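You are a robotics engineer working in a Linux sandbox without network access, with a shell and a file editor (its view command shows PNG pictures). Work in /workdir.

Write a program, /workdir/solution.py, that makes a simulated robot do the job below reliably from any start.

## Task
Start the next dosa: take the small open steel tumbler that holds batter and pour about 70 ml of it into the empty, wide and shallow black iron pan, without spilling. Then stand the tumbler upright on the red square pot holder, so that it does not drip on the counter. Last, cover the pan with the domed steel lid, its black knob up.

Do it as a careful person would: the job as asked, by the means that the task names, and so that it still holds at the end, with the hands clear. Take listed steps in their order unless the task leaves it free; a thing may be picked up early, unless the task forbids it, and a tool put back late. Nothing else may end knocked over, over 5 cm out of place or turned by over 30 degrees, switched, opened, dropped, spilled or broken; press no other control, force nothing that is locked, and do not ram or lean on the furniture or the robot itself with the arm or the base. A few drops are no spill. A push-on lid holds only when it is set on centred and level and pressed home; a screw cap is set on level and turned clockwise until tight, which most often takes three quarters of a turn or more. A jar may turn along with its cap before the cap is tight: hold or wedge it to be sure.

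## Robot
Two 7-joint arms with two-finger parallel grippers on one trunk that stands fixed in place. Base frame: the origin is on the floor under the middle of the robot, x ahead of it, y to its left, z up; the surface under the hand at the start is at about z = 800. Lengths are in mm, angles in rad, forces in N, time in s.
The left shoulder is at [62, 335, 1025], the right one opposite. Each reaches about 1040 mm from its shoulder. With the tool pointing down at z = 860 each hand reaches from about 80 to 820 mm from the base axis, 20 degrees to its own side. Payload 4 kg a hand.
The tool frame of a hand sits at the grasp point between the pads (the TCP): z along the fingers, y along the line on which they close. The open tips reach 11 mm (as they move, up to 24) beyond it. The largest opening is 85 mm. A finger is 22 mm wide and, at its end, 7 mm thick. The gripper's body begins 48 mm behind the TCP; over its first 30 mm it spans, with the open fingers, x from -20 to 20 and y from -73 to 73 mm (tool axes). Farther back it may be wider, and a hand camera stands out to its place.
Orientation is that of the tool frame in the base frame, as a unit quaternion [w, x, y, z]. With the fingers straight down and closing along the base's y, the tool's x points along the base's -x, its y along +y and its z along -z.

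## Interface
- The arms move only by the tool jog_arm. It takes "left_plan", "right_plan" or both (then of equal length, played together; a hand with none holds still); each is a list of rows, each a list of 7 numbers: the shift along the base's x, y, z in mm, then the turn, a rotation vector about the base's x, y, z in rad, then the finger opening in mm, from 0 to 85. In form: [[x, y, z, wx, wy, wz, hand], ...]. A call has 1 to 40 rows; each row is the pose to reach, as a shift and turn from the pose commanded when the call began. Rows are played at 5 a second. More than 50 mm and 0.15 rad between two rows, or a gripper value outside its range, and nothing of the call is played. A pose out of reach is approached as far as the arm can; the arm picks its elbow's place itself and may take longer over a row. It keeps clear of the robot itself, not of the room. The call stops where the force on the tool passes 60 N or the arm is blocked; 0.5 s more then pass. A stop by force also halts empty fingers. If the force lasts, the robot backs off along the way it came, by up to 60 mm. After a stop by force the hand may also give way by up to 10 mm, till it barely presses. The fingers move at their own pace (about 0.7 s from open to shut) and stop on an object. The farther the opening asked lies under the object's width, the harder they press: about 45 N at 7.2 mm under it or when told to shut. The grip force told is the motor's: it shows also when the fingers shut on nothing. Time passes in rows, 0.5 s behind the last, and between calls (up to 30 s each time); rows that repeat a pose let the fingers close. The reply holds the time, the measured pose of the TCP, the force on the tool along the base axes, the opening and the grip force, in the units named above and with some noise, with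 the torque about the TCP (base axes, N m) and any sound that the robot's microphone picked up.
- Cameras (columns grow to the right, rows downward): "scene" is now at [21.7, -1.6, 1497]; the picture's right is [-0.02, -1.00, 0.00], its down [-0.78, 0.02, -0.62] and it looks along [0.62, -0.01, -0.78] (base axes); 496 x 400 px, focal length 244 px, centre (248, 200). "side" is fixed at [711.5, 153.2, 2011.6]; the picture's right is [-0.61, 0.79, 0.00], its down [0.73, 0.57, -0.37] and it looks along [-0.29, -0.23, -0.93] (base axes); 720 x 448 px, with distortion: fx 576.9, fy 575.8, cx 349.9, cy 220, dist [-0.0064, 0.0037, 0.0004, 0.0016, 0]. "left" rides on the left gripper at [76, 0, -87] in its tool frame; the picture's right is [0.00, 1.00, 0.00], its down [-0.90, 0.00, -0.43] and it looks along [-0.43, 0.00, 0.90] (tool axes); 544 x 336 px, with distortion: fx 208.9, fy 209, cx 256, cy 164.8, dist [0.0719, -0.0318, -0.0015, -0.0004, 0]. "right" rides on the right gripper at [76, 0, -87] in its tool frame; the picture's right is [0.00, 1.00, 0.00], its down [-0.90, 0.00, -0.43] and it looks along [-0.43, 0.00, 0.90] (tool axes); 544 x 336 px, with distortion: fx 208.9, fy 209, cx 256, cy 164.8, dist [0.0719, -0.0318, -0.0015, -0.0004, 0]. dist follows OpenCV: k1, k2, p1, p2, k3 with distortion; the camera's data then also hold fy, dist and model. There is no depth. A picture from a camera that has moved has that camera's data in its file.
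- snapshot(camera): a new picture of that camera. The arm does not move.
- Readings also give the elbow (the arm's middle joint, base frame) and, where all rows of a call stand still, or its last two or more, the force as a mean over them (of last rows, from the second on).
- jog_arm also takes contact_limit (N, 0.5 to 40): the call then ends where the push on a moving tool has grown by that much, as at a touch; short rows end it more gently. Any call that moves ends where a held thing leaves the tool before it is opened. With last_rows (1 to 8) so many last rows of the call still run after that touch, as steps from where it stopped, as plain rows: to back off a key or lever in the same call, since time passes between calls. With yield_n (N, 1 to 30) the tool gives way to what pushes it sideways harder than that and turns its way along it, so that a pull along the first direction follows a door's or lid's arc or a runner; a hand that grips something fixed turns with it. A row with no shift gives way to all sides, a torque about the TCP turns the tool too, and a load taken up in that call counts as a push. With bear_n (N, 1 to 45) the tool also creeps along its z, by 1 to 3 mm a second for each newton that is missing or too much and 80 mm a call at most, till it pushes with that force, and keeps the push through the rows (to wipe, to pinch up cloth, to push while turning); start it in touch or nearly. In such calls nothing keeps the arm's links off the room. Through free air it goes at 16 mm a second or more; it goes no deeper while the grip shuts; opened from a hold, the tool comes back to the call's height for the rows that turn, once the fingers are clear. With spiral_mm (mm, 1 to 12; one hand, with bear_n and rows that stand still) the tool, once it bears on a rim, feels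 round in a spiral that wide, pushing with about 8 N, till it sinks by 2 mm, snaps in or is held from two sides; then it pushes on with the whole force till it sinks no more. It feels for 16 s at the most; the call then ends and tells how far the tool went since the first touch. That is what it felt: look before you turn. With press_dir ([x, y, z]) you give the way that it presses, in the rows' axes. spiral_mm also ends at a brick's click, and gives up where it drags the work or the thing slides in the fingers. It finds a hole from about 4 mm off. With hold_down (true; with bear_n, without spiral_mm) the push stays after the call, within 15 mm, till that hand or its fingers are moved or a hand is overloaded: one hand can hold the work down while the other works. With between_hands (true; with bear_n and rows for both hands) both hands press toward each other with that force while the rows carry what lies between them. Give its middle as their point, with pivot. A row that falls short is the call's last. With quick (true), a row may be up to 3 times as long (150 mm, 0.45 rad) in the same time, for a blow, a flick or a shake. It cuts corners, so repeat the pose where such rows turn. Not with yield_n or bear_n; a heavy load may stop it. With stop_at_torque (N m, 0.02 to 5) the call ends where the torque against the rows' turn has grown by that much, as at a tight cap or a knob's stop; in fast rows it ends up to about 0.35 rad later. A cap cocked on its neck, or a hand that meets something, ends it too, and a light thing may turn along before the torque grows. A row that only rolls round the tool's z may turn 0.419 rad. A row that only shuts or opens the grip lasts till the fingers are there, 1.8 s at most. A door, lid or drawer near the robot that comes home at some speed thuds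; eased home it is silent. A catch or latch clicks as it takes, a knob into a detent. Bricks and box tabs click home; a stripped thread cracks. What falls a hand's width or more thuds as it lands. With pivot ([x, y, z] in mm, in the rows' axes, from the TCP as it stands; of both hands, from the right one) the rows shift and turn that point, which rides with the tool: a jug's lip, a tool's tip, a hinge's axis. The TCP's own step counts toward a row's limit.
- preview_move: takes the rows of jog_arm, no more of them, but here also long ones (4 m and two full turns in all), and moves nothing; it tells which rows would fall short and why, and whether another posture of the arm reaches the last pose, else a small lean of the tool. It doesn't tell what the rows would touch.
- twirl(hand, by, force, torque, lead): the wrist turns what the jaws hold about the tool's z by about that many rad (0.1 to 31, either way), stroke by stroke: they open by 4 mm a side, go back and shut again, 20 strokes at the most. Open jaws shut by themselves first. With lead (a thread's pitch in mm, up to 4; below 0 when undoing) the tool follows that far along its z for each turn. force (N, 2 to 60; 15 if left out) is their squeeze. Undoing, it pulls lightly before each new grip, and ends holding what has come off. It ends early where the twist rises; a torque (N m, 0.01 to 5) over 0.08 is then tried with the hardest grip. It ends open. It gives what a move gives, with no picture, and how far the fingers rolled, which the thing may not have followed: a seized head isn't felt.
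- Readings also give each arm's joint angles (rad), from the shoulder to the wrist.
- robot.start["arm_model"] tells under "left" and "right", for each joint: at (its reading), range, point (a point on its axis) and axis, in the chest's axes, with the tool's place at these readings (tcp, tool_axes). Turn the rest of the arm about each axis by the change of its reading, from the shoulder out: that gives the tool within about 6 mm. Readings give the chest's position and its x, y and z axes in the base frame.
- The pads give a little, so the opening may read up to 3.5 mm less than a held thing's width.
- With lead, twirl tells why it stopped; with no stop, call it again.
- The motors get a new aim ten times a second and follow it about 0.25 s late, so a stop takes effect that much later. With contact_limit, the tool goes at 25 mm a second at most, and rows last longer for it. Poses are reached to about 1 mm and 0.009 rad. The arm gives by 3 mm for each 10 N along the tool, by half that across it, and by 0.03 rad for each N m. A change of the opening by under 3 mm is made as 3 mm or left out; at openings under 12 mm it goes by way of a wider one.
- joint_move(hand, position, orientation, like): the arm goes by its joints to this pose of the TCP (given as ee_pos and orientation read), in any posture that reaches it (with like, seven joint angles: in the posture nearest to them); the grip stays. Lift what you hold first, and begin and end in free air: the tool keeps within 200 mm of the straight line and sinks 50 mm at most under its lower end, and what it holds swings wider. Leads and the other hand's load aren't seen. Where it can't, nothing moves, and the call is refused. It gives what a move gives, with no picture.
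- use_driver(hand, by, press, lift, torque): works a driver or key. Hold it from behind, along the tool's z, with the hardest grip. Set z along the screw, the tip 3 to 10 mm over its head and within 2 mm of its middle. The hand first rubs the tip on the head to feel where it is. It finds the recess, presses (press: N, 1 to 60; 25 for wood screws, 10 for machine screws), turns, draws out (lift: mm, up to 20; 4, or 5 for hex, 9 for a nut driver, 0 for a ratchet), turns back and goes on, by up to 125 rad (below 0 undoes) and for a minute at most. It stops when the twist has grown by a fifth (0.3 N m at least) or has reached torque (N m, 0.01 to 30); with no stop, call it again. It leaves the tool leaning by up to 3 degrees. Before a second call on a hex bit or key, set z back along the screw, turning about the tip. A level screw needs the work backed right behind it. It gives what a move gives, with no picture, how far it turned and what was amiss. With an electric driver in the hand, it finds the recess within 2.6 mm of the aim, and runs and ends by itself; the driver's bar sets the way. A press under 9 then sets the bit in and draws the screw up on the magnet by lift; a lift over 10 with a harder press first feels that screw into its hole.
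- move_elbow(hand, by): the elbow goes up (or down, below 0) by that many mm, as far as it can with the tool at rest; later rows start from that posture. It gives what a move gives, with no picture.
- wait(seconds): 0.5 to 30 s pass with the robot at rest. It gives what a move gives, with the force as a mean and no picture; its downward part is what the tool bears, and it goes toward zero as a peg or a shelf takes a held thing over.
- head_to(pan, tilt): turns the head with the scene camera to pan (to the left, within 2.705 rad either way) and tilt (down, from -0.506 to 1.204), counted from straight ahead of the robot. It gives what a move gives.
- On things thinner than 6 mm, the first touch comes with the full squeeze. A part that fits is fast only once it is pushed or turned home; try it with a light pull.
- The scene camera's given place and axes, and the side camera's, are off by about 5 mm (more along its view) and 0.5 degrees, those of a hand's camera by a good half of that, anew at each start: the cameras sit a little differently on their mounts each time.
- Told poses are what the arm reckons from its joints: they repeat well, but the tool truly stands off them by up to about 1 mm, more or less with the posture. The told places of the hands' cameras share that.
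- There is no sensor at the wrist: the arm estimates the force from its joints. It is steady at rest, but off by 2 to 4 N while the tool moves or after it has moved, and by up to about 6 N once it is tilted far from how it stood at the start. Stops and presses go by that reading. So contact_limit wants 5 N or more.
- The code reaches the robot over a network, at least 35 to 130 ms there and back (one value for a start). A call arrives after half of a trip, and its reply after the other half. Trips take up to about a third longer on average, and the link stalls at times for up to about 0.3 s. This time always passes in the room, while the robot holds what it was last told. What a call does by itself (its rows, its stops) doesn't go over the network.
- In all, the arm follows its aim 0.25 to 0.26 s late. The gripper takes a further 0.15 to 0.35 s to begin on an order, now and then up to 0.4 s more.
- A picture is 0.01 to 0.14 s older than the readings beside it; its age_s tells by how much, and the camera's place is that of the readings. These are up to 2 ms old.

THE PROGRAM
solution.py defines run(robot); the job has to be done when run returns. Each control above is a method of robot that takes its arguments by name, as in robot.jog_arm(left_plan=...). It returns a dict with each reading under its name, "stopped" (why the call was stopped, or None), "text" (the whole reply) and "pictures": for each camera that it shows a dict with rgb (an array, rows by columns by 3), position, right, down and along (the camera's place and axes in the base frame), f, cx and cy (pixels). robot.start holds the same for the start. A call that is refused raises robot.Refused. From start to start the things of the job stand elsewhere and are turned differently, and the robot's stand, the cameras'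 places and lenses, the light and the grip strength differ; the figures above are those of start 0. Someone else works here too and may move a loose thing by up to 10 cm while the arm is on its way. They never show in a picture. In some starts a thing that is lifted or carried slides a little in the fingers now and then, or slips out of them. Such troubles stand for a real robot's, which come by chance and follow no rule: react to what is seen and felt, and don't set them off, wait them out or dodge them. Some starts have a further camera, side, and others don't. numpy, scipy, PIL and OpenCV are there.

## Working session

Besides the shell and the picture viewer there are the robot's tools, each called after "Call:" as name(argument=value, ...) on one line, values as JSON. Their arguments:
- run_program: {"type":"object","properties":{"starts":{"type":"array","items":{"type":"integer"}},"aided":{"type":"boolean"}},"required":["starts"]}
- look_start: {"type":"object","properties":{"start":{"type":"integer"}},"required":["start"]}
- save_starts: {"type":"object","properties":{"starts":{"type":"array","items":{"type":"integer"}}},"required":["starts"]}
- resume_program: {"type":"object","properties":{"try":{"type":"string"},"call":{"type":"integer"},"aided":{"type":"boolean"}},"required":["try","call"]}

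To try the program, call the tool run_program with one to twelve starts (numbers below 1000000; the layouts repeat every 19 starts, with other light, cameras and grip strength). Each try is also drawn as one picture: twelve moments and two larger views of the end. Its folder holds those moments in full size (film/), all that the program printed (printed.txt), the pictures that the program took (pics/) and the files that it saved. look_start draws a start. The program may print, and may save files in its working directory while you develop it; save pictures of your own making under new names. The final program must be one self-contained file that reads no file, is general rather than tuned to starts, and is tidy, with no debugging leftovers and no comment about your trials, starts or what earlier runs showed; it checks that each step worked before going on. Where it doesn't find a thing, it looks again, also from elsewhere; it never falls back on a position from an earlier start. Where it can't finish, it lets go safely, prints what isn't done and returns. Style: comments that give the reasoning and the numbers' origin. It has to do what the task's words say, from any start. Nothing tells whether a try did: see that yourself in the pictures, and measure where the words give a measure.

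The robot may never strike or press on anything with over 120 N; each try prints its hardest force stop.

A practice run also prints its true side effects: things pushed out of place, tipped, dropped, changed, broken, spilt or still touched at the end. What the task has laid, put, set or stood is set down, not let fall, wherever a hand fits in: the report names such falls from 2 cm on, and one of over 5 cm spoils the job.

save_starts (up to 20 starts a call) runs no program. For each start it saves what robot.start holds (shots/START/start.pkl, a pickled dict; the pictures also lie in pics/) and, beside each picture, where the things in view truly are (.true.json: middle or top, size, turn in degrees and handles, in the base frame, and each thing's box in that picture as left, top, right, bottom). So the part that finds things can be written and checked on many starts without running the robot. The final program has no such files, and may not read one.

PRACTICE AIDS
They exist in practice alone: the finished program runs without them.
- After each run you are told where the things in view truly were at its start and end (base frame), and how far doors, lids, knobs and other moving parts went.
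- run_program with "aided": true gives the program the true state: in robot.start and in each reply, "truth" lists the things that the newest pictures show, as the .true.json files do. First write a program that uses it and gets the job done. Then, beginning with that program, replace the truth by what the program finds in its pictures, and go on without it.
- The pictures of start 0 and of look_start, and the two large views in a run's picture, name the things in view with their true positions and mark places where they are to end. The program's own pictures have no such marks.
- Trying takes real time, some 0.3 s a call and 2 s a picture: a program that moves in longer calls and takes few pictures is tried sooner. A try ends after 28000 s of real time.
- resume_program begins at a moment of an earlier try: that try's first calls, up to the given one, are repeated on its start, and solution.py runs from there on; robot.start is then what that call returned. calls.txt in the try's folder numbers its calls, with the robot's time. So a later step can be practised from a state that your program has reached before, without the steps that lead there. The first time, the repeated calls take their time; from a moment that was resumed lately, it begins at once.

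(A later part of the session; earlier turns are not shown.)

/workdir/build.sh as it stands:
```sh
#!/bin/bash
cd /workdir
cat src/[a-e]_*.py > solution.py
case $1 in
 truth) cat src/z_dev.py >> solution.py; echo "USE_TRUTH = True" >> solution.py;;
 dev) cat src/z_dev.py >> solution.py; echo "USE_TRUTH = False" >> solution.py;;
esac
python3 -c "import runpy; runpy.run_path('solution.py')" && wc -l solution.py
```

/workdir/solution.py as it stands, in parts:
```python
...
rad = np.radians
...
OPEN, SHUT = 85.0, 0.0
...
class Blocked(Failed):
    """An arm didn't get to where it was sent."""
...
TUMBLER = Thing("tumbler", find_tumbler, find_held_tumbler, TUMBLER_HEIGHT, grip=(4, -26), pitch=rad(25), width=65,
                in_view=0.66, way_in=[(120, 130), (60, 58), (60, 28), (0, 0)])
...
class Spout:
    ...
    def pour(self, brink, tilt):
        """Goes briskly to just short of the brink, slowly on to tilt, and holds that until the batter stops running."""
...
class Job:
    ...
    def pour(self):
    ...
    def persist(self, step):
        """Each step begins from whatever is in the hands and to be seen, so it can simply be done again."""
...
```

Call:
run_program(starts=[161,162,154,149], aided=true)

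```text
start 161: the program ran to its end; ended at 233 s after 117 calls; force stops 0; side effects: none; picture: runs/039_start161/film.png
truly, at the start (base frame, mm): steel tumbler middle [346.0, -61.0, 848.0], turned 20.0 degrees; iron dosa pan middle [829.0, -79.0, 954.0], turned -101.0 degrees; pot holder middle [352.0, 203.0, 806.0], turned 175.0 degrees; steel pan lid middle [356.0, -272.0, 832.0], turned -175.0 degrees; middle burner knob middle [638.0, 157.0, 881.0], turned to 0.0 degrees (shut 0.0, open 170.0); tongs middle [565.0, -375.0, 815.0], turned -87.0 degrees; dinner plate middle [700.0, 128.0, 922.0], turned -90.0 degrees; right burner knob middle [638.0, -75.0, 881.0], turned to 0.0 degrees (shut 0.0, open 170.0); ragi dosa middle [701.0, 130.0, 916.0], its own corners [[670.0, 221.0, 917.0], [607.0, 120.0, 911.0], [711.0, 37.0, 914.0], [795.0, 132.0, 916.0]], 100% lying open; oil spoon middle [615.0, -300.0, 807.0], turned 82.0 degrees; lid middle [740.0, -495.0, 1079.0], turned 180.0 degrees
truly, at the end (base frame, mm): steel tumbler middle [361.0, 218.0, 858.0], turned 10.0 degrees; iron dosa pan middle [829.0, -79.0, 954.0], turned -101.0 degrees; pot holder middle [352.0, 203.0, 806.0], turned 175.0 degrees; steel pan lid middle [829.0, -79.0, 993.0], turned -127.0 degrees
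truly, parts that move: middle burner knob turns from 0 (shut) to 170 (open) degrees: 0 at the start, 0 to 0 on the way, 0 at the end; right burner knob turns from 0 (shut) to 170 (open) degrees: 0 at the start, 0 to 0 on the way, 0 at the end; left pot cupboard door turns from 0 (shut) to 108 (open) degrees: 0 at the start, 0 to 0 on the way, 0 at the end; left burner knob turns from 0 (shut) to 170 (open) degrees: 0 at the start, 0 to 0 on the way, 0 at the end; right pot cupboard door turns from 0 (shut) to 108 (open) degrees: 0 at the start, 0 to 0 on the way, 0 at the end
Poured about 71 ml.
Done: the batter is poured, the tumbler stands on the pot holder and the pan is covered.

start 162: the program ran to its end; ended at 230 s after 117 calls; force stops 0; side effects: none; picture: runs/039_start162/film.png
truly, at the start (base frame, mm): steel tumbler middle [236.0, 47.0, 848.0], turned -164.0 degrees; iron dosa pan middle [779.0, -79.0, 954.0], turned -101.0 degrees; pot holder middle [316.0, 372.0, 806.0], turned -5.0 degrees; steel pan lid middle [336.0, -154.0, 832.0], turned -82.0 degrees; right burner knob middle [588.0, -75.0, 881.0], turned to 0.0 degrees (shut 0.0, open 170.0); oil spoon middle [565.0, -300.0, 807.0], turned 82.0 degrees
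truly, at the end (base frame, mm): steel tumbler middle [311.0, 359.0, 858.0], turned 150.0 degrees; iron dosa pan middle [779.0, -79.0, 954.0], turned -101.0 degrees; pot holder middle [316.0, 372.0, 806.0], turned -5.0 degrees; steel pan lid middle [779.0, -81.0, 993.0], turned -16.0 degrees; lid middle [690.0, -495.0, 1079.0], turned 180.0 degrees
truly, parts that move: right burner knob turns from 0 (shut) to 170 (open) degrees: 0 at the start, 0 to 0 on the way, 0 at the end; middle burner knob turns from 0 (shut) to 170 (open) degrees: 0 at the start, 0 to 0 on the way, 0 at the end; left pot cupboard door turns from 0 (shut) to 108 (open) degrees: 0 at the start, 0 to 0 on the way, 0 at the end; left burner knob turns from 0 (shut) to 170 (open) degrees: 0 at the start, 0 to 0 on the way, 0 at the end
Poured about 70 ml.
Done: the batter is poured, the tumbler stands on the pot holder and the pan is covered.

start 154: the program ran to its end; ended at 239 s after 117 calls; force stops 0; side effects: none; picture: runs/039_start154/film.png
truly, at the start (base frame, mm): steel tumbler middle [323.0, -60.0, 848.0], turned -1.0 degrees; iron dosa pan middle [779.0, -129.0, 954.0], turned -101.0 degrees; pot holder middle [351.0, 310.0, 806.0], turned 30.0 degrees; steel pan lid middle [291.0, -309.0, 832.0], turned -90.0 degrees; right burner knob middle [588.0, -124.0, 881.0], turned to 0.0 degrees (shut 0.0, open 170.0); dinner plate middle [649.0, 78.0, 922.0], turned -90.0 degrees; ragi dosa middle [651.0, 81.0, 916.0], its own corners [[620.0, 171.0, 917.0], [557.0, 70.0, 911.0], [661.0, -13.0, 914.0], [745.0, 82.0, 916.0]], 100% lying open; oil spoon middle [565.0, -350.0, 807.0], turned 82.0 degrees; tongs middle [515.0, -425.0, 815.0], turned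 -87.0 degrees; left burner knob middle [588.0, 333.0, 881.0], turned to 0.0 degrees (shut 0.0, open 170.0); lid middle [722.0, -413.0, 940.0], turned -72.0 degrees; wooden spatula middle [687.0, -344.0, 869.0], turned -178.0 degrees; paprika jar middle [690.0, -545.0, 1045.0], turned 180.0 degrees
truly, at the end (base frame, mm): steel tumbler middle [359.0, 312.0, 859.0], turned -34.0 degrees; iron dosa pan middle [779.0, -129.0, 954.0], turned -101.0 degrees; pot holder middle [352.0, 310.0, 806.0], turned 30.0 degrees; steel pan lid middle [779.0, -128.0, 993.0], turned -39.0 degrees; lid middle [690.0, -545.0, 1079.0], turned 180.0 degrees; paprika jar middle [690.0, -545.0, 1045.0], turned 180.0 degrees
truly, parts that move: right burner knob turns from 0 (shut) to 170 (open) degrees: 0 at the start, 0 to 0 on the way, 0 at the end; left burner knob turns from 0 (shut) to 170 (open) degrees: 0 at the start, 0 to 0 on the way, 0 at the end; middle burner knob turns from 0 (shut) to 170 (open) degrees: 0 at the start, 0 to 0 on the way, 0 at the end; left pot cupboard door turns from 0 (shut) to 108 (open) degrees: 0 at the start, 0 to 0 on the way, 0 at the end; right pot cupboard door turns from 0 (shut) to 108 (open) degrees: 0 at the start, 0 to 0 on the way, 0 at the end
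Poured about 71 ml.
Done: the batter is poured, the tumbler stands on the pot holder and the pan is covered.

start 149: the program ran to its end; ended at 240 s after 117 calls; force stops 0; side effects: none; picture: runs/039_start149/film.png
truly, at the start (base frame, mm): steel tumbler middle [288.0, -7.0, 848.0], turned -43.0 degrees; iron dosa pan middle [779.0, -79.0, 954.0], turned -101.0 degrees; pot holder middle [453.0, 326.0, 806.0], turned -40.0 degrees; steel pan lid middle [299.0, -358.0, 832.0], turned -93.0 degrees; right burner knob middle [588.0, -75.0, 881.0], turned to 0.0 degrees (shut 0.0, open 170.0); dinner plate middle [650.0, 128.0, 922.0], turned -90.0 degrees; ragi dosa middle [651.0, 131.0, 916.0], its own corners [[620.0, 221.0, 917.0], [557.0, 120.0, 911.0], [661.0, 37.0, 914.0], [745.0, 132.0, 916.0]], 100% lying open; oil spoon middle [565.0, -300.0, 807.0], turned 82.0 degrees
truly, at the end (base frame, mm): steel tumbler middle [445.0, 313.0, 858.0], turned -94.0 degrees; iron dosa pan middle [779.0, -79.0, 954.0], turned -101.0 degrees; pot holder middle [453.0, 326.0, 806.0], turned -40.0 degrees; steel pan lid middle [780.0, -80.0, 993.0], turned -52.0 degrees; lid middle [690.0, -495.0, 1079.0], turned 180.0 degrees
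truly, parts that move: right burner knob turns from 0 (shut) to 170 (open) degrees: 0 at the start, 0 to 0 on the way, 0 at the end; middle burner knob turns from 0 (shut) to 170 (open) degrees: 0 at the start, 0 to 0 on the way, 0 at the end; left pot cupboard door turns from 0 (shut) to 108 (open) degrees: 0 at the start, 0 to 0 on the way, 0 at the end; left burner knob turns from 0 (shut) to 170 (open) degrees: 0 at the start, 0 to 0 on the way, 0 at the end; right pot cupboard door turns from 0 (shut) to 108 (open) degrees: 0 at the start, 0 to 0 on the way, 0 at the end
Poured about 70 ml.
Done: the batter is poured, the tumbler stands on the pot holder and the pan is covered.
```

```bash
cd /workdir && for s in 161 162; do echo == $s; grep -E "^   #[0-9]+ t" runs/039_start$s/log.txt | grep -E "swing|go_to|close_in|tip|look_at|set_down" | cut -c1-170 | awk 'NR<=60'; done
```

```text
== 161
   #1 t8 l go_to/locate/take_tumbler/pour [ 344  618 1315] q [-0.7 -0.2  0.   1.4  0.   1.2 -0. ] ez 1436 gap 85.1  
   #2 t16 r go_to/locate/take_tumbler/pour [ 345 -618 1315] q [-0.8 -0.2  0.   1.4 -0.   1.3  0. ] ez 1437 gap 85.1  
   #6 t26 r go_to/close_in/grasp/take_tumbler [ 502 -242 1215] q [-0.3 -0.2 -0.   1.9  2.2 -0.9 -1.9] ez 1440 gap 85.1  
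   #7 t30 r close_in/grasp/take_tumbler/pour [ 361 -179  999] q [-0.4  0.5 -0.   2.1  2.2 -1.4 -0.5] ez 1399 gap 85.1  
   #9 t34 r follow/move/close_in/grasp [ 350 -124  928] q [-0.3  0.6 -0.1  2.2  2.  -1.2 -0.3] ez 1363 gap 85.1  
   #11 t35 r follow/move/close_in/grasp [ 350 -124  897] q [-0.3  0.7 -0.1  2.3  2.  -1.1 -0.2] ez 1338 gap 85.1  
   #13 t38 r follow/move/close_in/grasp [344 -66 869] q [-0.2  0.8 -0.2  2.3  1.8 -1.  -0.1] ez 1309 gap 85.1  
   #19 t49 r follow/move/carry/look_at [ 507 -209 1107] q [-0.4  0.2  0.   2.1  1.8 -1.2 -1. ] ez 1438 gap 64.4  
   #21 t50 r follow/move/carry/look_at [ 535 -182 1107] q [-0.3  0.2 -0.   2.1  1.7 -1.  -1. ] ez 1438 gap 64.4  
   #28 t65 r follow/tip/pour/_p [ 814 -127 1048] q [ 0.4  0.8 -0.1  1.1  1.   0.8 -0.2] ez 1332 gap 64.4  
   #31 t75 r follow/tip/pour/_p [ 816 -118 1042] q [ 0.6  0.9 -0.   0.9  1.   1.  -0. ] ez 1290 gap 64.4  
   #42 t88 r follow/tip/pour/_p [ 815 -125 1052] q [ 0.4  0.6  0.3  1.6  0.7 -0.3 -0.8] ez 1363 gap 64.4  
   #46 t98 r follow/tip/pour/_p [ 815 -121 1040] q [ 0.5  0.9 -0.1  1.   1.1  1.  -0.1] ez 1300 gap 64.4  
   #49 t104 r follow/tip/pour/_p [ 817 -116 1044] q [ 0.5  0.9 -0.1  0.9  1.1  1.1 -0. ] ez 1281 gap 64.4  
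   #60 t117 r follow/tip/pour/_p [ 814 -126 1053] q [ 0.4  0.6  0.3  1.6  0.8 -0.3 -0.9] ez 1362 gap 64.4  
   #64 t126 r follow/move/carry/look_at [ 538 -180 1107] q [ 0.   0.2  0.3  2.1  1.7 -1.1 -1. ] ez 1437 gap 64.4  
   #76 t140 r follow/move/carry/set_down [359 213 910] q [ 0.7  0.7 -0.   2.1  1.  -0.9 -0.3] ez 1334 gap 64.4  
   #77 t145 r lower/_l/set_down/stand_tumbler [360 213 880] q [ 0.7  0.8 -0.   2.1  0.9 -1.  -0.2] ez 1312 gap 64.4 stopped in row 23 (right hand): the force on the tool 
   #79 t147 r grip/release/set_down/stand_tumbler [360 213 880] q [ 0.7  0.8 -0.   2.1  0.9 -1.  -0.2] ez 1312 gap 84.4  
   #80 t149 r follow/move/release/set_down [358 152 909] q [ 0.6  0.7 -0.   2.2  1.  -1.  -0.2] ez 1343 gap 84.4  
   #81 t150 r follow/move/release/set_down [357 154 938] q [ 0.6  0.6 -0.   2.2  1.1 -1.  -0.3] ez 1364 gap 84.4  
   #82 t153 r follow/move/release/set_down [ 355   93 1011] q [ 0.5  0.4  0.   2.2  1.4 -1.  -0.6] ez 1413 gap 84.4  
   #85 t158 r go_to/locate/take_lid/cover_pan [ 502 -242 1215] q [-0.2 -0.2  0.   1.9  2.2 -0.9 -1.9] ez 1440 gap 84.4  
   #86 t166 r go_to/locate/take_lid/cover_pan [ 345 -618 1315] q [-0.8 -0.2  0.   1.4  0.   1.2 -0. ] ez 1437 gap 84.4  
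   #89 t175 l go_to/close_in/grasp/take_lid [ 502  241 1214] q [-0.3 -0.2 -0.   1.9  2.2 -0.9 -1.9] ez 1440 gap 85.1  
   #90 t180 l close_in/grasp/take_lid/cover_pan [ 334 -146  997] q [ 0.7  0.3 -0.1  2.2  0.9 -0.6 -0.5] ez 1421 gap 85.1  
   #92 t184 l follow/move/close_in/grasp [ 345 -219  907] q [ 0.9  0.7  0.   2.1  0.6 -0.7 -0.2] ez 1358 gap 85.1  
   #94 t186 l follow/move/close_in/grasp [ 354 -266  857] q [ 1.   0.8  0.   2.   0.5 -0.8 -0.2] ez 1311 gap 85.1  
   #102 t200 l follow/move/carry/look_at [ 552   77 1095] q [ 0.   0.1 -0.2  2.1  1.5 -0.4 -1.1] ez 1441 gap 33.1  
   #107 t206 l follow/move/carry/set_down [ 823  -76 1049] q [ 0.2  0.9 -0.6  1.1  1.3  0.4 -0.9] ez 1294 gap 33.1  
   #108 t212 l lower/_l/set_down/cover_pan [ 823  -76 1019] q [ 0.2  0.9 -0.5  1.2  1.4  0.3 -1.1] ez 1290 gap 33.1 stopped in row 25 (left hand): the force on the tool c
   #110 t214 l grip/release/set_down/cover_pan [ 823  -76 1019] q [ 0.2  0.9 -0.5  1.2  1.4  0.3 -1.1] ez 1290 gap 53.3  
   #111 t216 l follow/move/release/set_down [ 781  -52 1067] q [ 0.2  0.7 -0.5  1.3  1.4  0.3 -1.1] ez 1338 gap 53.3  
   #112 t219 l follow/move/release/set_down [ 726  -24 1158] q [ 0.   0.6 -0.8  1.4  1.1  0.4 -0.8] ez 1383 gap 85.1  
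   #114 t224 l go_to/tumbler_still_stands/clear_hands/persist [ 502  241 1215] q [-0.3 -0.2 -0.   1.9  2.2 -0.9 -1.9] ez 1440 gap 85.1  
   #115 t232 l go_to/tumbler_still_stands/clear_hands/persist [ 345  618 1315] q [-0.8 -0.2  0.   1.4 -0.   1.2  0. ] ez 1437 gap 85.1  
== 162
   #1 t8 l go_to/locate/take_tumbler/pour [ 344  618 1314] q [-0.8 -0.2  0.   1.4  0.   1.2  0. ] ez 1436 gap 85.1  
   #2 t16 r go_to/locate/take_tumbler/pour [ 345 -618 1315] q [-0.8 -0.2  0.   1.4  0.   1.2  0. ] ez 1436 gap 85.1  
   #6 t26 r go_to/close_in/grasp/take_tumbler [ 502 -241 1214] q [-0.3 -0.2 -0.   1.9  2.2 -0.9 -1.9] ez 1440 gap 85.1  
   #7 t30 r close_in/grasp/take_tumbler/pour [284 -67 999] q [ 0.   0.5 -0.   2.1  2.2 -1.4 -0.5] ez 1401 gap 85.1  
   #9 t34 r follow/move/close_in/grasp [265 -14 928] q [ 0.1  0.6 -0.1  2.2  2.  -1.2 -0.3] ez 1361 gap 85.1  
   #11 t35 r follow/move/close_in/grasp [266 -12 898] q [ 0.1  0.7 -0.1  2.2  1.9 -1.1 -0.2] ez 1336 gap 85.1  
   #13 t38 r follow/move/close_in/grasp [239  41 870] q [ 0.2  0.8 -0.2  2.3  1.7 -1.  -0.1] ez 1313 gap 85.1  
   #19 t49 r follow/move/carry/look_at [ 506 -206 1102] q [-0.2  0.2  0.2  2.1  1.8 -1.2 -0.9] ez 1437 gap 65.0  
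   #21 t51 r follow/move/carry/look_at [ 491 -185 1102] q [-0.2  0.2  0.2  2.1  1.8 -1.2 -1. ] ez 1437 gap 65.0  
   #28 t65 r follow/tip/pour/_p [ 764 -136 1044] q [ 0.5  0.6  0.1  1.4  0.9  0.7 -0.3] ez 1364 gap 65.0  
   #31 t75 r follow/tip/pour/_p [ 767 -127 1037] q [ 0.7  0.8  0.1  1.2  1.   0.9 -0.2] ez 1327 gap 65.0  
   #42 t87 r follow/tip/pour/_p [ 765 -127 1046] q [ 0.5  0.6  0.4  1.7  0.7 -0.4 -0.8] ez 1380 gap 65.0  
   #46 t97 r follow/tip/pour/_p [ 766 -130 1036] q [ 0.6  0.7  0.   1.2  1.1  0.9 -0.2] ez 1336 gap 65.0  
   #49 t102 r follow/tip/pour/_p [ 766 -126 1040] q [ 0.6  0.8  0.   1.2  1.1  1.  -0.1] ez 1325 gap 65.0  
   #60 t114 r follow/tip/pour/_p [ 766 -127 1046] q [ 0.6  0.6  0.5  1.8  0.8 -0.4 -0.9] ez 1377 gap 65.0  
   #64 t123 r follow/move/carry/look_at [ 489 -188 1102] q [ 0.   0.2  0.5  2.1  1.8 -1.3 -0.9] ez 1436 gap 65.0  
   #76 t137 r follow/move/carry/set_down [308 352 910] q [ 1.4  0.8  0.3  1.9  0.2 -0.7 -0.3] ez 1317 gap 65.0  
   #77 t143 r lower/_l/set_down/stand_tumbler [308 352 880] q [ 1.4  0.9  0.3  1.9  0.1 -0.7 -0.3] ez 1294 gap 65.0 stopped in row 24 (right hand): the force on the tool 
   #79 t144 r grip/release/set_down/stand_tumbler [309 352 880] q [ 1.4  0.9  0.3  1.9  0.2 -0.7 -0.3] ez 1295 gap 85.1  
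   #80 t146 r follow/move/release/set_down [289 295 908] q [ 1.4  0.7  0.3  2.1  0.1 -0.8 -0.2] ez 1333 gap 85.1  
   #81 t147 r follow/move/release/set_down [289 295 938] q [ 1.4  0.7  0.3  2.1  0.2 -0.7 -0.2] ez 1354 gap 85.1  
   #82 t150 r follow/move/release/set_down [ 269  238 1009] q [ 1.4  0.4  0.3  2.2  0.2 -0.6 -0.3] ez 1410 gap 85.1  
   #85 t158 r go_to/locate/take_lid/cover_pan [ 502 -242 1215] q [-0.2 -0.2  0.   1.9  2.2 -0.9 -1.9] ez 1440 gap 85.1  
   #86 t166 r go_to/locate/take_lid/cover_pan [ 345 -618 1315] q [-0.7 -0.2  0.   1.4  0.   1.2 -0. ] ez 1436 gap 85.1  
   #89 t174 l go_to/close_in/grasp/take_lid [ 502  241 1215] q [-0.3 -0.2 -0.   1.9  2.2 -0.9 -1.9] ez 1440 gap 85.1  
   #90 t179 l close_in/grasp/take_lid/cover_pan [340 -34 998] q [ 0.3  0.4 -0.1  2.2  1.7 -1.  -0.7] ez 1417 gap 85.1  
   #92 t182 l follow/move/close_in/grasp [341 -95 905] q [ 0.4  0.6 -0.1  2.2  1.4 -0.9 -0.3] ez 1361 gap 85.1  
   #94 t185 l follow/move/close_in/grasp [ 338 -144  858] q [ 0.5  0.8 -0.1  2.1  1.2 -0.9 -0.2] ez 1319 gap 85.1  
   #102 t197 l follow/move/carry/look_at [ 507   82 1095] q [ 0.1  0.2  0.1  2.1  1.7 -0.8 -1.1] ez 1441 gap 33.4  
   #107 t203 l follow/move/carry/set_down [ 768  -76 1049] q [ 0.7  0.7  0.3  1.4  1.8 -0.1 -1.9] ez 1346 gap 33.4  
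   #108 t208 l lower/_l/set_down/cover_pan [ 769  -75 1018] q [ 0.4  0.8 -0.3  1.4  1.9  0.1 -1.8] ez 1332 gap 33.4 stopped in row 24 (left hand): the force on the tool c
   #110 t210 l grip/release/set_down/cover_pan [ 768  -77 1020] q [ 0.4  0.7 -0.2  1.4  1.9  0.1 -1.7] ez 1334 gap 53.6  
   #111 t212 l follow/move/release/set_down [ 727  -52 1068] q [ 0.5  0.6 -0.1  1.5  1.7  0.1 -1.6] ez 1378 gap 53.6  
   #112 t215 l follow/move/release/set_down [ 672  -22 1159] q [ 1.   0.4  0.7  1.6  2.1 -0.3 -2.2] ez 1413 gap 85.1  
   #114 t219 l go_to/tumbler_still_stands/clear_hands/persist [ 502  242 1214] q [-0.2 -0.2  0.   1.9  2.2 -0.9 -1.9] ez 1440 gap 85.1  
   #115 t229 l go_to/tumbler_still_stands/clear_hands/persist [ 345  618 1314] q [-0.8 -0.2  0.   1.4 -0.   1.2  0. ] ez 1436 gap 85.1  
```

```bash
cd /workdir && cat > t61.py <<'E'
import sys,re,numpy as np
lim=np.array([[-3.054,3.054],[-2.199,2.199],[-3.054,3.054],[0.035,2.531],[-3.054,3.054],[-2.042,2.042],[-3.054,3.054]])
for d in sys.argv[1:]:
    Q={'l':[],'r':[]}
    for l in open(d+'/log.txt'):
        m=re.match(r'   #(\d+) t\d+ (\w) (\S+) .*? q \[(.*?)\]',l)
        if m: Q[m[2]].append((int(m[1]),m[3],np.array(m[4].split(),float)))
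    out=[]
    for h in 'rl':
        if not Q[h]: continue
        q=np.array([x[2] for x in Q[h]]); mg=np.minimum(q-lim[:,0],lim[:,1]-q)
        out.append(h+' '+' '.join('%.1f'%v for v in mg.min(0)))
    print(d,' | '.join(out), [l.strip()[:80] for l in open(d+'/log.txt') if l[:5] in('EVENT','Tryin','Gripp','Stopp')])
E
python3 t61.py runs/039_*; python3 drips.py viz/drips.png runs/035_* ; OMP_NUM_THREADS=1 python3 rp2.py runs/035_start* | cut -c1-200
```

```text
runs/039_start149 r 1.9 1.3 2.8 0.3 0.9 0.6 1.2 | l 1.9 1.3 1.4 0.3 0.9 0.8 1.2 []
runs/039_start154 r 2.0 1.3 2.8 0.2 0.9 0.6 1.2 | l 2.0 1.4 2.4 0.3 0.9 0.8 0.8 []
runs/039_start161 r 2.3 1.3 2.7 0.2 0.9 0.6 1.2 | l 2.1 1.3 2.3 0.3 0.9 0.8 1.2 []
runs/039_start162 r 1.7 1.3 2.6 0.2 0.9 0.6 1.2 | l 2.1 1.4 2.4 0.3 0.9 0.8 0.9 []
151 [(454, 140, 1), (481, 142, 2), (219, 241, 99), (211, 237, 5), (211, 245, 7), (320, 249, 2)]
152 [(259, 231, 8), (257, 235, 2), (248, 237, 1), (253, 236, 3), (323, 250, 1)]
153 [(491, 20, 2), (246, 129, 1), (262, 129, 3), (243, 130, 1), (272, 134, 15), (234, 229, 1), (234, 238, 64), (221, 241, 3), (442, 289, 2), (22, 299, 3)]
154 [(258, 113, 53), (336, 197, 1), (280, 260, 1), (274, 269, 81), (286, 262, 1), (280, 264, 2), (283, 264, 8), (287, 267, 1), (283, 269, 1), (259, 272, 2), (265, 274, 2)]
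155 [(254, 141, 23), (95, 142, 1), (279, 143, 3), (283, 142, 1), (270, 144, 14), (367, 209, 1), (232, 227, 54), (223, 229, 11)]
156 [(254, 147, 8), (267, 233, 1), (266, 237, 1), (260, 245, 38), (251, 248, 1)]
157 [(495, 97, 1), (185, 130, 1), (17, 183, 2), (211, 227, 92), (208, 240, 2)]
158 [(254, 143, 1), (256, 144, 2), (265, 145, 1), (349, 246, 13), (269, 254, 28), (261, 261, 99), (272, 253, 1), (256, 256, 14), (274, 257, 1), (251, 258, 4), (277, 259, 1), (254, 260, 3), (258, 260, 1), (275, 260, 1), (252, 266, 1), (259, 267, 2)]
159 [(476, 156, 1), (348, 242, 4), (232, 249, 1), (226, 260, 167), (216, 261, 2), (236, 264, 2), (224, 268, 1), (474, 298, 2)]
160 [(268, 138, 4), (274, 140, 4), (286, 141, 13), (297, 140, 1), (44, 154, 3), (31, 174, 5), (243, 254, 8), (252, 257, 63), (243, 259, 1)]
161 []
162 [(440, 92, 1), (304, 137, 1), (257, 148, 3), (261, 149, 4), (255, 151, 1), (272, 150, 1), (247, 297, 21)]
151 | g h18 112 | r h19 108/115 v0.53 | tilt 70.5 | r h19 43/51 v0.53 | tilt 72.9 | r h19 35/42 v0.53
152 | g h24 131 | r h25 131/129 v0.59 | tilt 65.7 | r h25 72/71 v0.59 | tilt 68.8 | r h24 60/60 v0.59
153 | g h22 96 | r h23 95/95 v0.61 | tilt 75.2 | r h23 34/35 v0.61 | tilt 78.3 | r h23 26/25 v0.61
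154 | g h22 130 | r h22 131/130 v0.58 | tilt 66.2 | r h22 67/70 v0.59 | tilt 68.5 | r h22 57/59 v0.59
155 | g h22 120 | r h25 123/121 v0.53 | tilt 68.5 | r h25 57/58 v0.51 | tilt 70.2 | r h30 46/53 v0.47
156 | g h24 126 | r h24 124/124 v0.61 | tilt 67.7 | r h26 73/60 v0.69 | tilt 70.1 | r h26 62/60 v0.69 | tilt 71.5 | r h26 55/45 v0.68
157 | g h19 104 | r h20 103/107 v0.34 | tilt 23.6 | g h19 104 | r h20 102/105 v0.60 | tilt 72.6 | r h20 42/44 v0.60 | tilt 75.6 | r h25 34/34 v0.56
158 | g h24 101 | r h24 100/102 v0.61 | tilt 73.9 | r h24 39/40 v0.61 | tilt 76.3 | r h24 30/32 v0.61
159 | g h24 128 | r h25 141/127 v0.60 | tilt 66.6 | r h24 65/67 v0.60 | tilt 68.8 | r h24 57/58 v0.60
160 | g h22 117 | r h26 113/123 v0.35 | tilt 27.5 | g h21 116 | r h29 118/102 v0.52 | tilt 69.8 | r h29 52/55 v0.50 | tilt 71.9 | r h38 49/50 v0.43
161 | g h22 95 | r h22 97/99 v0.58 | tilt 74.4 | r h22 34/37 v0.58
162 | g h27 101 | r h27 100/102 v0.58 | tilt 73.6 | r h26 38/40 v0.58 | tilt 76.0 | r h27 29/31 v0.58
```

View /workdir/viz/drips.png

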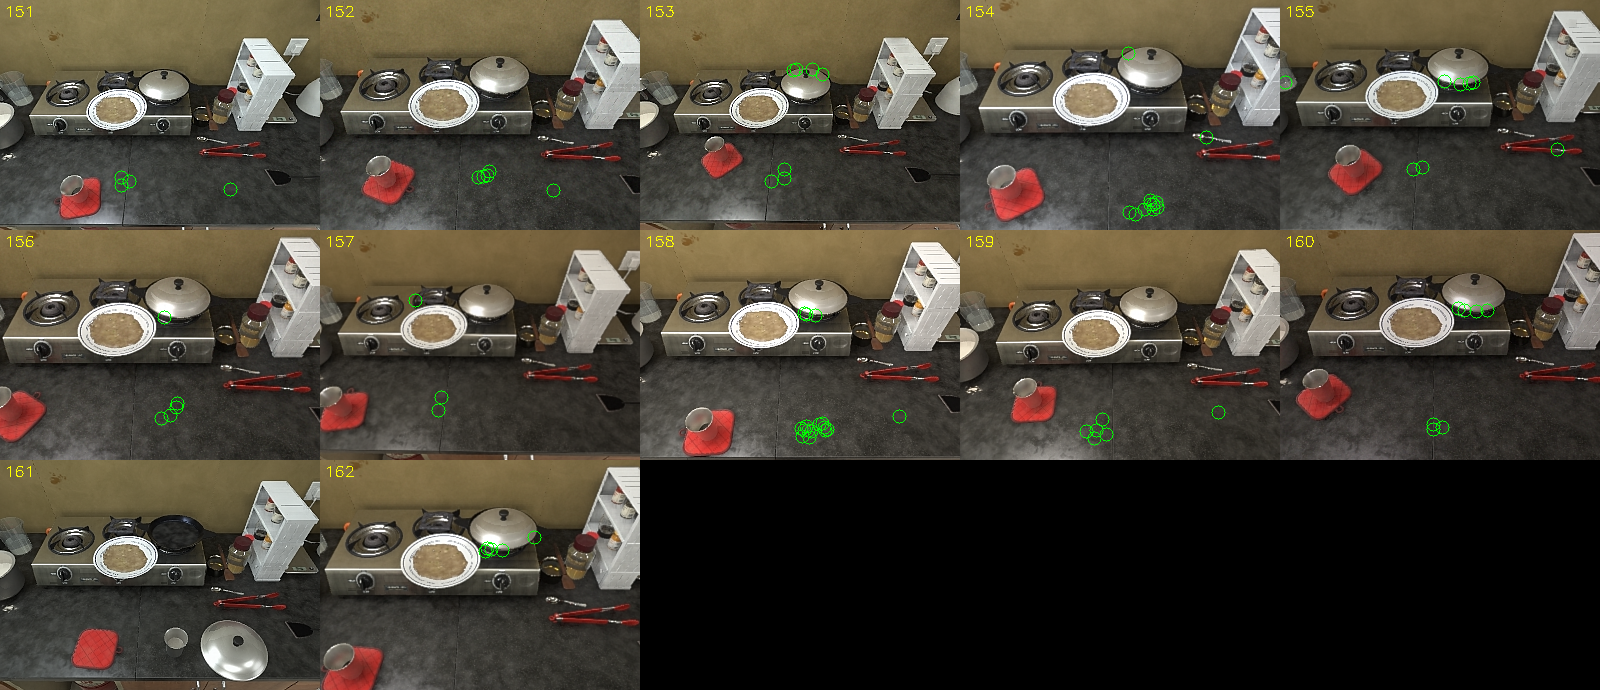

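```bash
cd /workdir && cat runs/035_start156/printed.txt runs/035_start160/printed.txt runs/035_start157/printed.txt; cat rp2.py | head -60; cat src/c_batter.py
```

```text
Poured about 70 ml.
Done: the batter is poured, the tumbler stands on the pot holder and the pan is covered.
Trying again, since the tumbler had slid in the fingers and needs a new grip.
Poured about 67 ml.
Done: the batter is poured, the tumbler stands on the pot holder and the pan is covered.
Trying again, since the tumbler had slid in the fingers and needs a new grip.
Poured about 70 ml.
Trying again, since the lid slipped out of the fingers.
Done: the batter is poured, the tumbler stands on the pot holder and the pan is covered.
# replay with re-grips: a new grasp is two pictures in a row from the same low pose
from rp import *
def frames2(run):
    calls=[l.split() for l in open(run+'/calls.txt')]
    snaps=[i for i,c in enumerate(calls) if c[-1]=='snapshot']
    pics=[f for f in sorted(glob.glob(run+'/pics/*.png')) if '/000_' not in f]
    rim=None; prev=None
    for i,f in zip(snaps,pics):
        if '_left' in f: break
        if '_right' not in f: continue
        p,R,P=load(f)
        same=prev is not None and np.linalg.norm(P-prev)<3 and P[2]<890; prev=P
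        if same:
            st=COUNTER_Z if P[2]<876 else HOLDER_TOP
            c=find_tumbler(p,around(P,30),st)
            if c is not None:
                rim,ax=R.T@(c-P),R.T@UP; yield f,'grasp',p,c,UP,rim@ax; continue
        if rim is None: continue
        c,a,sh=find_held_tumbler(p,P+R@rim,R@ax,P,R[:,1])
        if sh<0.6: continue
        rim=R.T@(c-P)
        if np.linalg.norm(a-R@ax)>rad(1.5): ax=R.T@a
        yield f,'read' if calls[i-1][-1]=='wait' else 'tilt',p,c,R@ax,rim@ax
if __name__=='__main__':
  for run in sys.argv[1:]:
    s=run[-3:]; top=0
    for f,kind,p,c,a,h in frames2(run):
        if kind=='tilt': top=max(top,np.degrees(np.arccos(a[2]))); continue
        if top>20: s+=' | tilt %.1f'%top
        top=0
        s+=' | %s h%.0f %.0f'%(kind[0],h,volume_at(level_on_far_wall(p,c,a)))
        if kind=='read': s+='/%.0f v%.2f'%(volume_at(level_by_outline(p,c,a)),batter_edge(p,c,a,11)[1].mean())
    print(s)


# ---------------------------------------------------------------------------------- the batter

# The tumbler's inside is a cone, measured by fitting the batter's edge from six sides at three levels.
INNER_FOOT = 25.85
INNER_SLOPE = 0.078
INNER_FLOOR = 2.0
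# The point over which the tilted batter stops running, as radius and height. It stands 3.6 mm proud of
# the wall where the lip begins to flare, because batter is thick. Calibrated for tilts of 56 to 76 degrees.
CREST = (29.1, 88.9)


def inner_radius(level):
    return INNER_FOOT + INNER_SLOPE * level


def volume_at(level):
    return np.pi * (inner_radius(level) ** 3 - inner_radius(INNER_FLOOR) ** 3) / (3 * INNER_SLOPE) / 1000


def tilt_that_leaves(volume):
    """The tilt at which the tumbler keeps just this much: all that lies below the crest, slice by slice."""
    tilts = rad(np.arange(95.0, 10.0, -0.5))
    levels = np.arange(INNER_FLOOR + 0.25, TUMBLER_HEIGHT, 0.5)
    radii = inner_radius(levels)
    chord = np.clip((CREST[0] - (CREST[1] - levels) / np.tan(tilts[:, None])) / radii, -1, 1)
    kept = 0.5 * np.sum(radii ** 2 * (np.arccos(chord) - chord * np.sqrt(1 - chord ** 2)), 1) / 1000
    return np.interp(volume, kept, tilts)


def level_on_far_wall(picture, rim, axis):
    """The batter's level, where it meets the far wall: going up, the last sharp step from dark to light.

    It holds in any light, but is only as good as the axis.
    """
    far = unit(np.cross(axis, np.cross(rim - picture.position, axis)))
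    bearings = rad(np.arange(-40, 31, 2.5))[:, None, None]
    levels = np.arange(0, 80, 0.25)[:, None]
    wall = rim + (levels - TUMBLER_HEIGHT) * axis \
        + inner_radius(levels) * (np.cos(bearings) * far + np.sin(bearings) * np.cross(far, axis))
    grey = np.log(picture.sample(picture.project(wall)).mean(-1) + BLACK)
    rise = np.percentile(gaussian_filter1d(grey, 3, axis=1, order=1), 65, axis=0)
    step = rise - gaussian_filter1d(rise, 16)       # less the steel's own slow shading
    steps = levels[(step == maximum_filter(step, 9)) & (step > 0.35 * step.max())]
    # The batter's shadowed margin makes a step as well, up to 9 mm under the true one.
    return steps[steps < levels[step.argmax()] + 9].max()


def batter_edge(picture, rim, axis, level, shift=(0, 0)):
    """The batter's edge at a level in the upright tumbler, and where the near wall doesn't hide it."""
    edge = circle(rim + (level - TUMBLER_HEIGHT) * axis + [*shift, 0], inner_radius(level))
    throat = rim - 8 * axis         # where the lip begins to flare
    return edge, np.linalg.norm(picture.slide_to(edge, throat[2]) - throat, axis=1) < 31


def level_by_outline(picture, rim, axis):
    """The batter's level, by a fit of its whole edge. It needs no exact axis, but a bright glint can mislead it."""
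    def outline(p):
        return batter_edge(picture, rim, axis, level=p[2], shift=p[:2])

    def clarity(level):
        edge, in_view = outline((0, 0, level))
        return sharpness(edge[in_view]).mean()

    def misses(p):
        return np.append(np.sum((picture.project(outline(p)[0]) - edges) * normal, 1)[usable], 0.03 * p[:2])

    sharpness = picture.sharpness(0.7, 0.04)
    p = np.array([0, 0, max(np.arange(4, 80, 0.5), key=clarity)])
    for reach in (3.5, 2.5, 2.5):
        edge, in_view = outline(p)
        strip, offsets, pixels, normal = picture.across(edge, reach + 2)
        slope = np.abs(gaussian_filter1d(np.log(strip.mean(-1) + BLACK), 2, axis=1, order=1))
        # The outermost clear step is the edge; those inside it are shadows and glints on the batter.
        steps = (slope == maximum_filter(slope, (1, 3)))[:, 8:-8]
        steps &= slope[:, 8:-8] > np.maximum(0.005, 0.3 * slope[:, 8:-8].max(1, keepdims=True))
        edges = pixels + normal * np.where(steps, offsets[8:-8], -reach).max(1, keepdims=True)
        usable = in_view & steps.any(1)
        p = least_squares(misses, p, loss="cauchy", f_scale=0.3).x
    return p[2]
```

```bash
cd /workdir && sed -n 50,70p runs/035_start161/calls.txt; cat runs/035_start161/printed.txt; for d in 036 037 038; do echo == $d; ls runs/${d}_start161; tail -25 runs/${d}_start161/solution.py; cat runs/${d}_start161/printed.txt | head -20; done
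```

```text
50 104.3 s snapshot
51 105.7 s jog_arm
52 105.8 s snapshot
53 107.4 s jog_arm
54 107.5 s snapshot
55 108.9 s jog_arm
56 109.0 s snapshot
57 110.5 s jog_arm
58 110.5 s snapshot
59 112.0 s jog_arm
60 112.8 s jog_arm
61 116.5 s jog_arm
62 119.9 s jog_arm
63 121.5 s jog_arm
Trying again, since the right arm was stopped on its way.
Stopped, since the right arm was stopped on its way. Not done: pouring 70 ml into the pan; standing the tumbler on the pot holder; covering the pan; the last check.
The right hand stays where it is, since the right arm was stopped on its way.
== 036
calls.txt
film
film.png
printed.txt
solution.py
import numpy as np
def run(robot):
    s = robot.start
    print("\n".join(l for l in s["text"].split("\n") if not l.startswith("left") and "picture" not in l)[:1300])
    m = s.get("arm_model")
    if m: print([j["range"] for j in m["right"]["joints"]] if "joints" in m["right"] else m["right"])
time_s: 112.0
right_ee_pos: [815.2, -119.4, 1046.4]
right_orientation: [0.426, 0.769, 0.412, 0.24]
right_contact_force: [0.5, -0.8, 1.2]
right_ft_torque: [0.34, 0.39, -0.04]
right_finger_gap: 64.4
right_grip_force: 39.8
right_joint angles: [0.346, 1.004, -0.686, 0.88, -1.531, -1.367, 3.054]
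right_elbow: [394.0, -217.0, 1255.0]
right hand out of reach, approached as far as the arm can: row 2 (row 2: joint 7 at its end (1 is at the shoulder); short by 4.0 mm and 0.035 rad)
right joints allow a turn about the tool's z of: [6.109, 0.0]
chest position: [0.1, -0.1, 1024.8]
chest axes: [[1.0, 0.0, 0.0], [0.0, 1.0, 0.0], [0.0, 0.0, 1.0]]
head pan, tilt: [0.0, 0.901]
{'at': [-0.80076, 0.23579, -1.34146, 1.36293, 0.2323, 1.71845, 2.64138], 'range': [[-3.05433, 3.05433], [-2.19911, 2.19911], [-3.05433, 3.05433], [0.03491, 2.53073], [-3.05433, 3.05433], [-2.04204, 2.04204], [-3.05433, 3.05433]], 'point': [[60.0, -330.0, -128.4], [56.1, -333.7, 0.0], [85.8, -373.5, 204.6], [116.8, -403.4, 410.6], [294.6, -299.4, 443.0], [386.5, -249.1, 458.8], [386.7, -248.8, 291.3]], 'axis': [[0.0, 0.0, 1.0], [0.7178, 0.6962, 0.0], [-0.1627, 0.1677, -0.9723], [-0.4961, 0.838, 0.2275], [-0.8681, -0.4735, -0.1488], [-0.4788, 0.8779, -0.0001], [-0.0016, -0.0007, 1.0]], 'slides': [False, False, False, False, False, False, False], 'tcp': [386.9, -248.7, 149.3], 'tool_axes': [[-1.0, 0.0009, -0.0016], [0.0009, 1.0, 0.0007], [0.0016, 0.0007, -1.0]]}
== 037
calls.txt
film
film.png
log.txt
pics
printed.txt
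snap_004_scene_locate-take_tumbler.pkl
snap_005_scene_take_tumbler-pour.pkl
snap_008_right_close_in-grasp.pkl
snap_010_right_close_in-grasp.pkl
snap_012_right_close_in-grasp.pkl
snap_014_right_close_in-grasp.pkl
snap_016_right_grasp-take_tumbler.pkl
snap_018_right_check_load-check_load.pkl
snap_020_right_locate_pan-pour.pkl
snap_022_right_locate_pan-pour.pkl
snap_026_right_check_load-check_load.pkl
snap_029_right_check_load-check_load.pkl
snap_032_right_check_load-check_load.pkl
snap_034_right_check_load-check_load.pkl
snap_036_right_check_load-check_load.pkl
snap_038_right_check_load-check_load.pkl
snap_040_right_check_load-check_load.pkl
snap_044_right_check_load-check_load.pkl
snap_047_right_check_load-check_load.pkl
snap_050_right_check_load-check_load.pkl
snap_052_right_check_load-check_load.pkl
snap_054_right_check_load-check_load.pkl
snap_056_right_check_load-check_load.pkl
snap_058_right_check_load-check_load.pkl
snap_062_right_check_load-check_load.pkl
snap_065_right_check_batter_in_pan-pour.pkl
snap_068_right_check_load-check_load.pkl
snap_070_scene_stand_tumbler-persist.pkl
snap_072_scene_stand_tumbler-persist.pkl
snap_074_scene_stand_tumbler-persist.pkl
snap_075_right_check_load-check_load.pkl
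snap_078_right_check_load-check_load.pkl
snap_083_right_stand_tumbler-persist.pkl
snap_088_scene_locate-take_lid.pkl
snap_091_left_close_in-grasp.pkl
snap_093_left_close_in-grasp.pkl
snap_095_left_close_in-grasp.pkl
snap_097_left_grasp-take_lid.pkl
snap_099_left_check_load-check_load.pkl
snap_101_left_check_load-check_load.pkl
snap_103_left_locate_pan-cover_pan.pkl
snap_104_left_check_load-check_load.pkl
snap_106_left_check_load-check_load.pkl
snap_109_left_check_load-check_load.pkl
snap_113_left_cover_pan-persist.pkl
snap_117_scene_tumbler_still_stands-clear_hands.pkl
solution.py
        def g(*a):
            r = f(*a); print("   %s %.1f ml" % (n, volume_at(r))); return r
        return g
    globals()[_n] = _w(globals()[_n], _n)
_pour = Spout.pour
def _p(s, b, t): print("   pour", np.degrees([b, t])); return _pour(s, b, t)
Spout.pour = _p
_lower = Hand.lower
def _l(s, d):
    z = s.position[2]; r = _lower(s, d); print("   lower %.1f went %.1f" % (d, z - s.position[2]), r); return r
Hand.lower = _l
_fit = fit_ring
def fit_ring(picture, centre, radius, *a, **k):
    r = _fit(picture, centre, radius, *a, **k)
    if sys._getframe(1).f_code.co_name == "lid_sits": print("   lid lean %.1f share %.2f" % (np.degrees(np.arccos(r[1][2])), r[2]), "true", [(np.subtract(_truth[n]["centre"], _truth["iron dosa pan"]["centre"]), _truth[n]["tilt"]) for n in _truth if n == "steel pan lid"])
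    return r
_run = run
def run(robot):
    import sys
    out = sys.stdout
    sys.stdout = open("log.txt", "w", buffering=1)
    try: _run(_Spy(robot))
    finally: sys.stdout = out
    print("".join(l for l in open("log.txt") if l[:5] in ("MOVED", "EVENT", "Tryin", "Stopp", "Done:", "Poure", "Gripp", "The l", "The r"))[-500:])
USE_TRUTH = False
Poured about 70 ml.
Done: the batter is poured, the tumbler stands on the pot holder and the pan is covered.

== 038
calls.txt
film
film.png
printed.txt
solution.py
        try:
            job.persist(step)
        except (Failed, robot.Refused) as why:
            print(f"Stopped, since {why}. Not done: {'; '.join(name for _, name in steps[done:])}.")
            job.let_go()
            return
    print("Done: the batter is poured, the tumbler stands on the pot holder and the pan is covered.")

def run(robot):
    def show(r): print(r["time_s"], r.get("stopped"), [l[:230] for l in r["text"].split("\n") if l.startswith("right") and any(k in l for k in ("ee_pos", "angles", "reach", "stop"))])
    show(robot.start)
    class Spy:
        start = robot.start; Refused = robot.Refused
        def __getattr__(s, n):
            def f(**k):
                r = getattr(robot, n)(**k)
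                if n != "snapshot": show(r)
                return r
            return f
    job = Job(Spy()); h = job.right
    h.load = TUMBLER; h.opening = SHUT; h.rim = np.array([22, -2.6, -4.5]); h.axis = np.array([np.cos(rad(24.7)), 0, -np.sin(rad(24.7))]); h.place = "work"
    job.taken_from = np.array([346, -61, 895.5]), rad(98)
    for step in (h.rise, h.rise, lambda: h.carry(np.array([346, -61, 1100.]), rad(98))):
        try: step()
        except Failed as e: print(e)
112.8 None ['right_ee_pos: [815.1, -119.4, 1046.8]', 'right_joint angles: [0.346, 1.002, -0.686, 0.88, -1.531, -1.367, 3.054]', 'right hand out of reach, approached as far as the arm can: row 1 (row 1: joint 7 at its end (1 is at the shoulder); short by 5.0 mm and 0.035 rad)']
116.5 None ['right_ee_pos: [817.7, -112.3, 1061.9]', 'right_joint angles: [-0.194, 1.051, -1.426, 1.127, -1.536, -1.075, 3.065]', 'right hand out of reach, approached as far as the arm can: row 15 (row 15: joint 7 at its end (1 is at the shoulder); short by 2.0 mm and 0.07 rad)']
the right arm was stopped on its way
119.9 None ['right_ee_pos: [818.7, -99.4, 1077.9]', 'right_joint angles: [-0.473, 1.323, -1.723, 1.276, -1.677, -0.648, 3.049]']
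121.5 None ['right_ee_pos: [785.9, -97.1, 1078.4]', 'right_joint angles: [-0.483, 1.445, -1.939, 1.367, -1.529, -0.819, 3.053]', 'right hand out of reach, approached as far as the arm can: row 5 (row 5: joint 7 at its end (1 is at the shoulder); short by 12.0 mm and 0.017 rad)']
the right arm was stopped on its way
```

```bash
cd /workdir && ./build.sh && cat >> solution.py <<'E'

_run = run
def run(robot):
    def show(n, r): print(n, r["time_s"], r.get("stopped"), [l[:170] for l in r["text"].split("\n") if l.startswith("right") and any(k in l for k in ("ee_pos", "angles", "reach", "stop"))])
    class Spy:
        start = robot.start; Refused = robot.Refused; k = 0
        def __getattr__(s, n):
            def f(**k):
                r = getattr(robot, n)(**k)
                Spy.k += 1
                if n != "snapshot" and (Spy.k < 10 or "reach" in r["text"]): show(n, r)
                return r
            return f
    job = Job(Spy()); h = job.right
    h.load = TUMBLER; h.opening = SHUT; h.rim = np.array([22, -2.6, -4.5]); h.axis = np.array([np.cos(rad(24.7)), 0, -np.sin(rad(24.7))]); h.place = "work"
    job.left.place = "park"
    job.taken_from = np.array([346, -61, 895.5]), rad(98)
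    job.at_first, job.expected, job.pan = 97.0, 27.0, np.array([829.0, -79, 965])
    first = [True]
    def step():
        if first.pop() if first else False:
            raise Blocked(h)
        job.pour()
    h.rise, rise = (lambda: None), h.rise
    def step():
        if first:
            first.pop(); h.rise = rise
            raise Blocked(h)
        job.pour()
    try:
        job.persist(step); job.persist(job.stand_tumbler)
    except Failed as e: print("FAILED", e)
E
```

```text
1101 solution.py
```

Call:
resume_program(try="035_start161", call=60)

```text
start 161: the program ran to its end; ended at 118 s after 2 calls; force stops 0; side effects: tumbler tipped; tumbler is still touched; picture: runs/040_start161/film.png
truly, at the start (base frame, mm): steel tumbler middle [346.0, -61.0, 848.0], turned 20.0 degrees; iron dosa pan middle [829.0, -79.0, 954.0], turned -101.0 degrees; pot holder middle [352.0, 203.0, 806.0], turned 175.0 degrees; steel pan lid middle [356.0, -272.0, 832.0], turned -175.0 degrees; middle burner knob middle [638.0, 157.0, 881.0], turned to 0.0 degrees (shut 0.0, open 170.0); tongs middle [565.0, -375.0, 815.0], turned -87.0 degrees; dinner plate middle [700.0, 128.0, 922.0], turned -90.0 degrees; right burner knob middle [638.0, -75.0, 881.0], turned to 0.0 degrees (shut 0.0, open 170.0); ragi dosa middle [701.0, 130.0, 916.0], its own corners [[670.0, 221.0, 917.0], [607.0, 120.0, 911.0], [711.0, 37.0, 914.0], [795.0, 132.0, 916.0]], 100% lying open; oil spoon middle [615.0, -300.0, 807.0], turned 82.0 degrees; lid middle [740.0, -495.0, 1079.0], turned 180.0 degrees
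truly, at the end (base frame, mm): steel tumbler middle [823.0, -123.0, 1043.0], turned -32.0 degrees; iron dosa pan middle [829.0, -79.0, 954.0], turned -101.0 degrees; pot holder middle [352.0, 203.0, 806.0], turned 175.0 degrees; steel pan lid middle [356.0, -272.0, 832.0], turned -175.0 degrees; low pan support middle [828.0, -74.0, 925.0], turned -45.0 degrees; drip tray middle [828.0, -74.0, 905.0], turned -70.0 degrees; right burner knob middle [638.0, -75.0, 881.0], turned to 0.0 degrees (shut 0.0, open 170.0); wooden spatula middle [736.0, -294.0, 869.0], turned -178.0 degrees; lid middle [771.0, -363.0, 940.0], turned -72.0 degrees; steel oil bowl middle [738.0, -266.0, 831.0], turned -90.0 degrees; dinner plate middle [700.0, 128.0, 922.0], turned -90.0 degrees; square trivet middle [891.0, 160.0, 945.0], turned -94.0 degrees; ragi dosa middle [701.0, 130.0, 916.0], its own corners [[670.0, 221.0, 917.0], [607.0, 120.0, 911.0], [711.0, 37.0, 914.0], [795.0, 132.0, 916.0]], 100% lying open; tall pan support middle [902.0, 157.0, 927.0], turned -47.0 degrees; burner head middle [902.0, 157.0, 913.0], turned -90.0 degrees; drip tray middle [902.0, 157.0, 905.0], turned -70.0 degrees
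truly, parts that move: middle burner knob turns from 0 (shut) to 170 (open) degrees: 0 at the start, 0 to 0 on the way, 0 at the end; right burner knob turns from 0 (shut) to 170 (open) degrees: 0 at the start, 0 to 0 on the way, 0 at the end
Trying again, since the right arm was stopped on its way.
move_elbow 113.9 None ['right_ee_pos: [815.2, -119.3, 1046.9]', 'right_joint angles: [0.37, 0.986, -0.606, 0.878, -1.593, -1.333, 3.056]', 'right hand out of reach, approached as far as the arm can: row 1']
jog_arm 117.6 None ['right_ee_pos: [817.8, -112.3, 1062.2]', 'right_joint angles: [-0.192, 1.056, -1.435, 1.133, -1.515, -1.082, 3.06]', 'right hand out of reach, approached as far as the arm can: row 15 (row 15: joint 7 at its end (1 is at the shoulder); short by 2.0 mm and 0.07 rad)']
FAILED the right arm was stopped on its way
```

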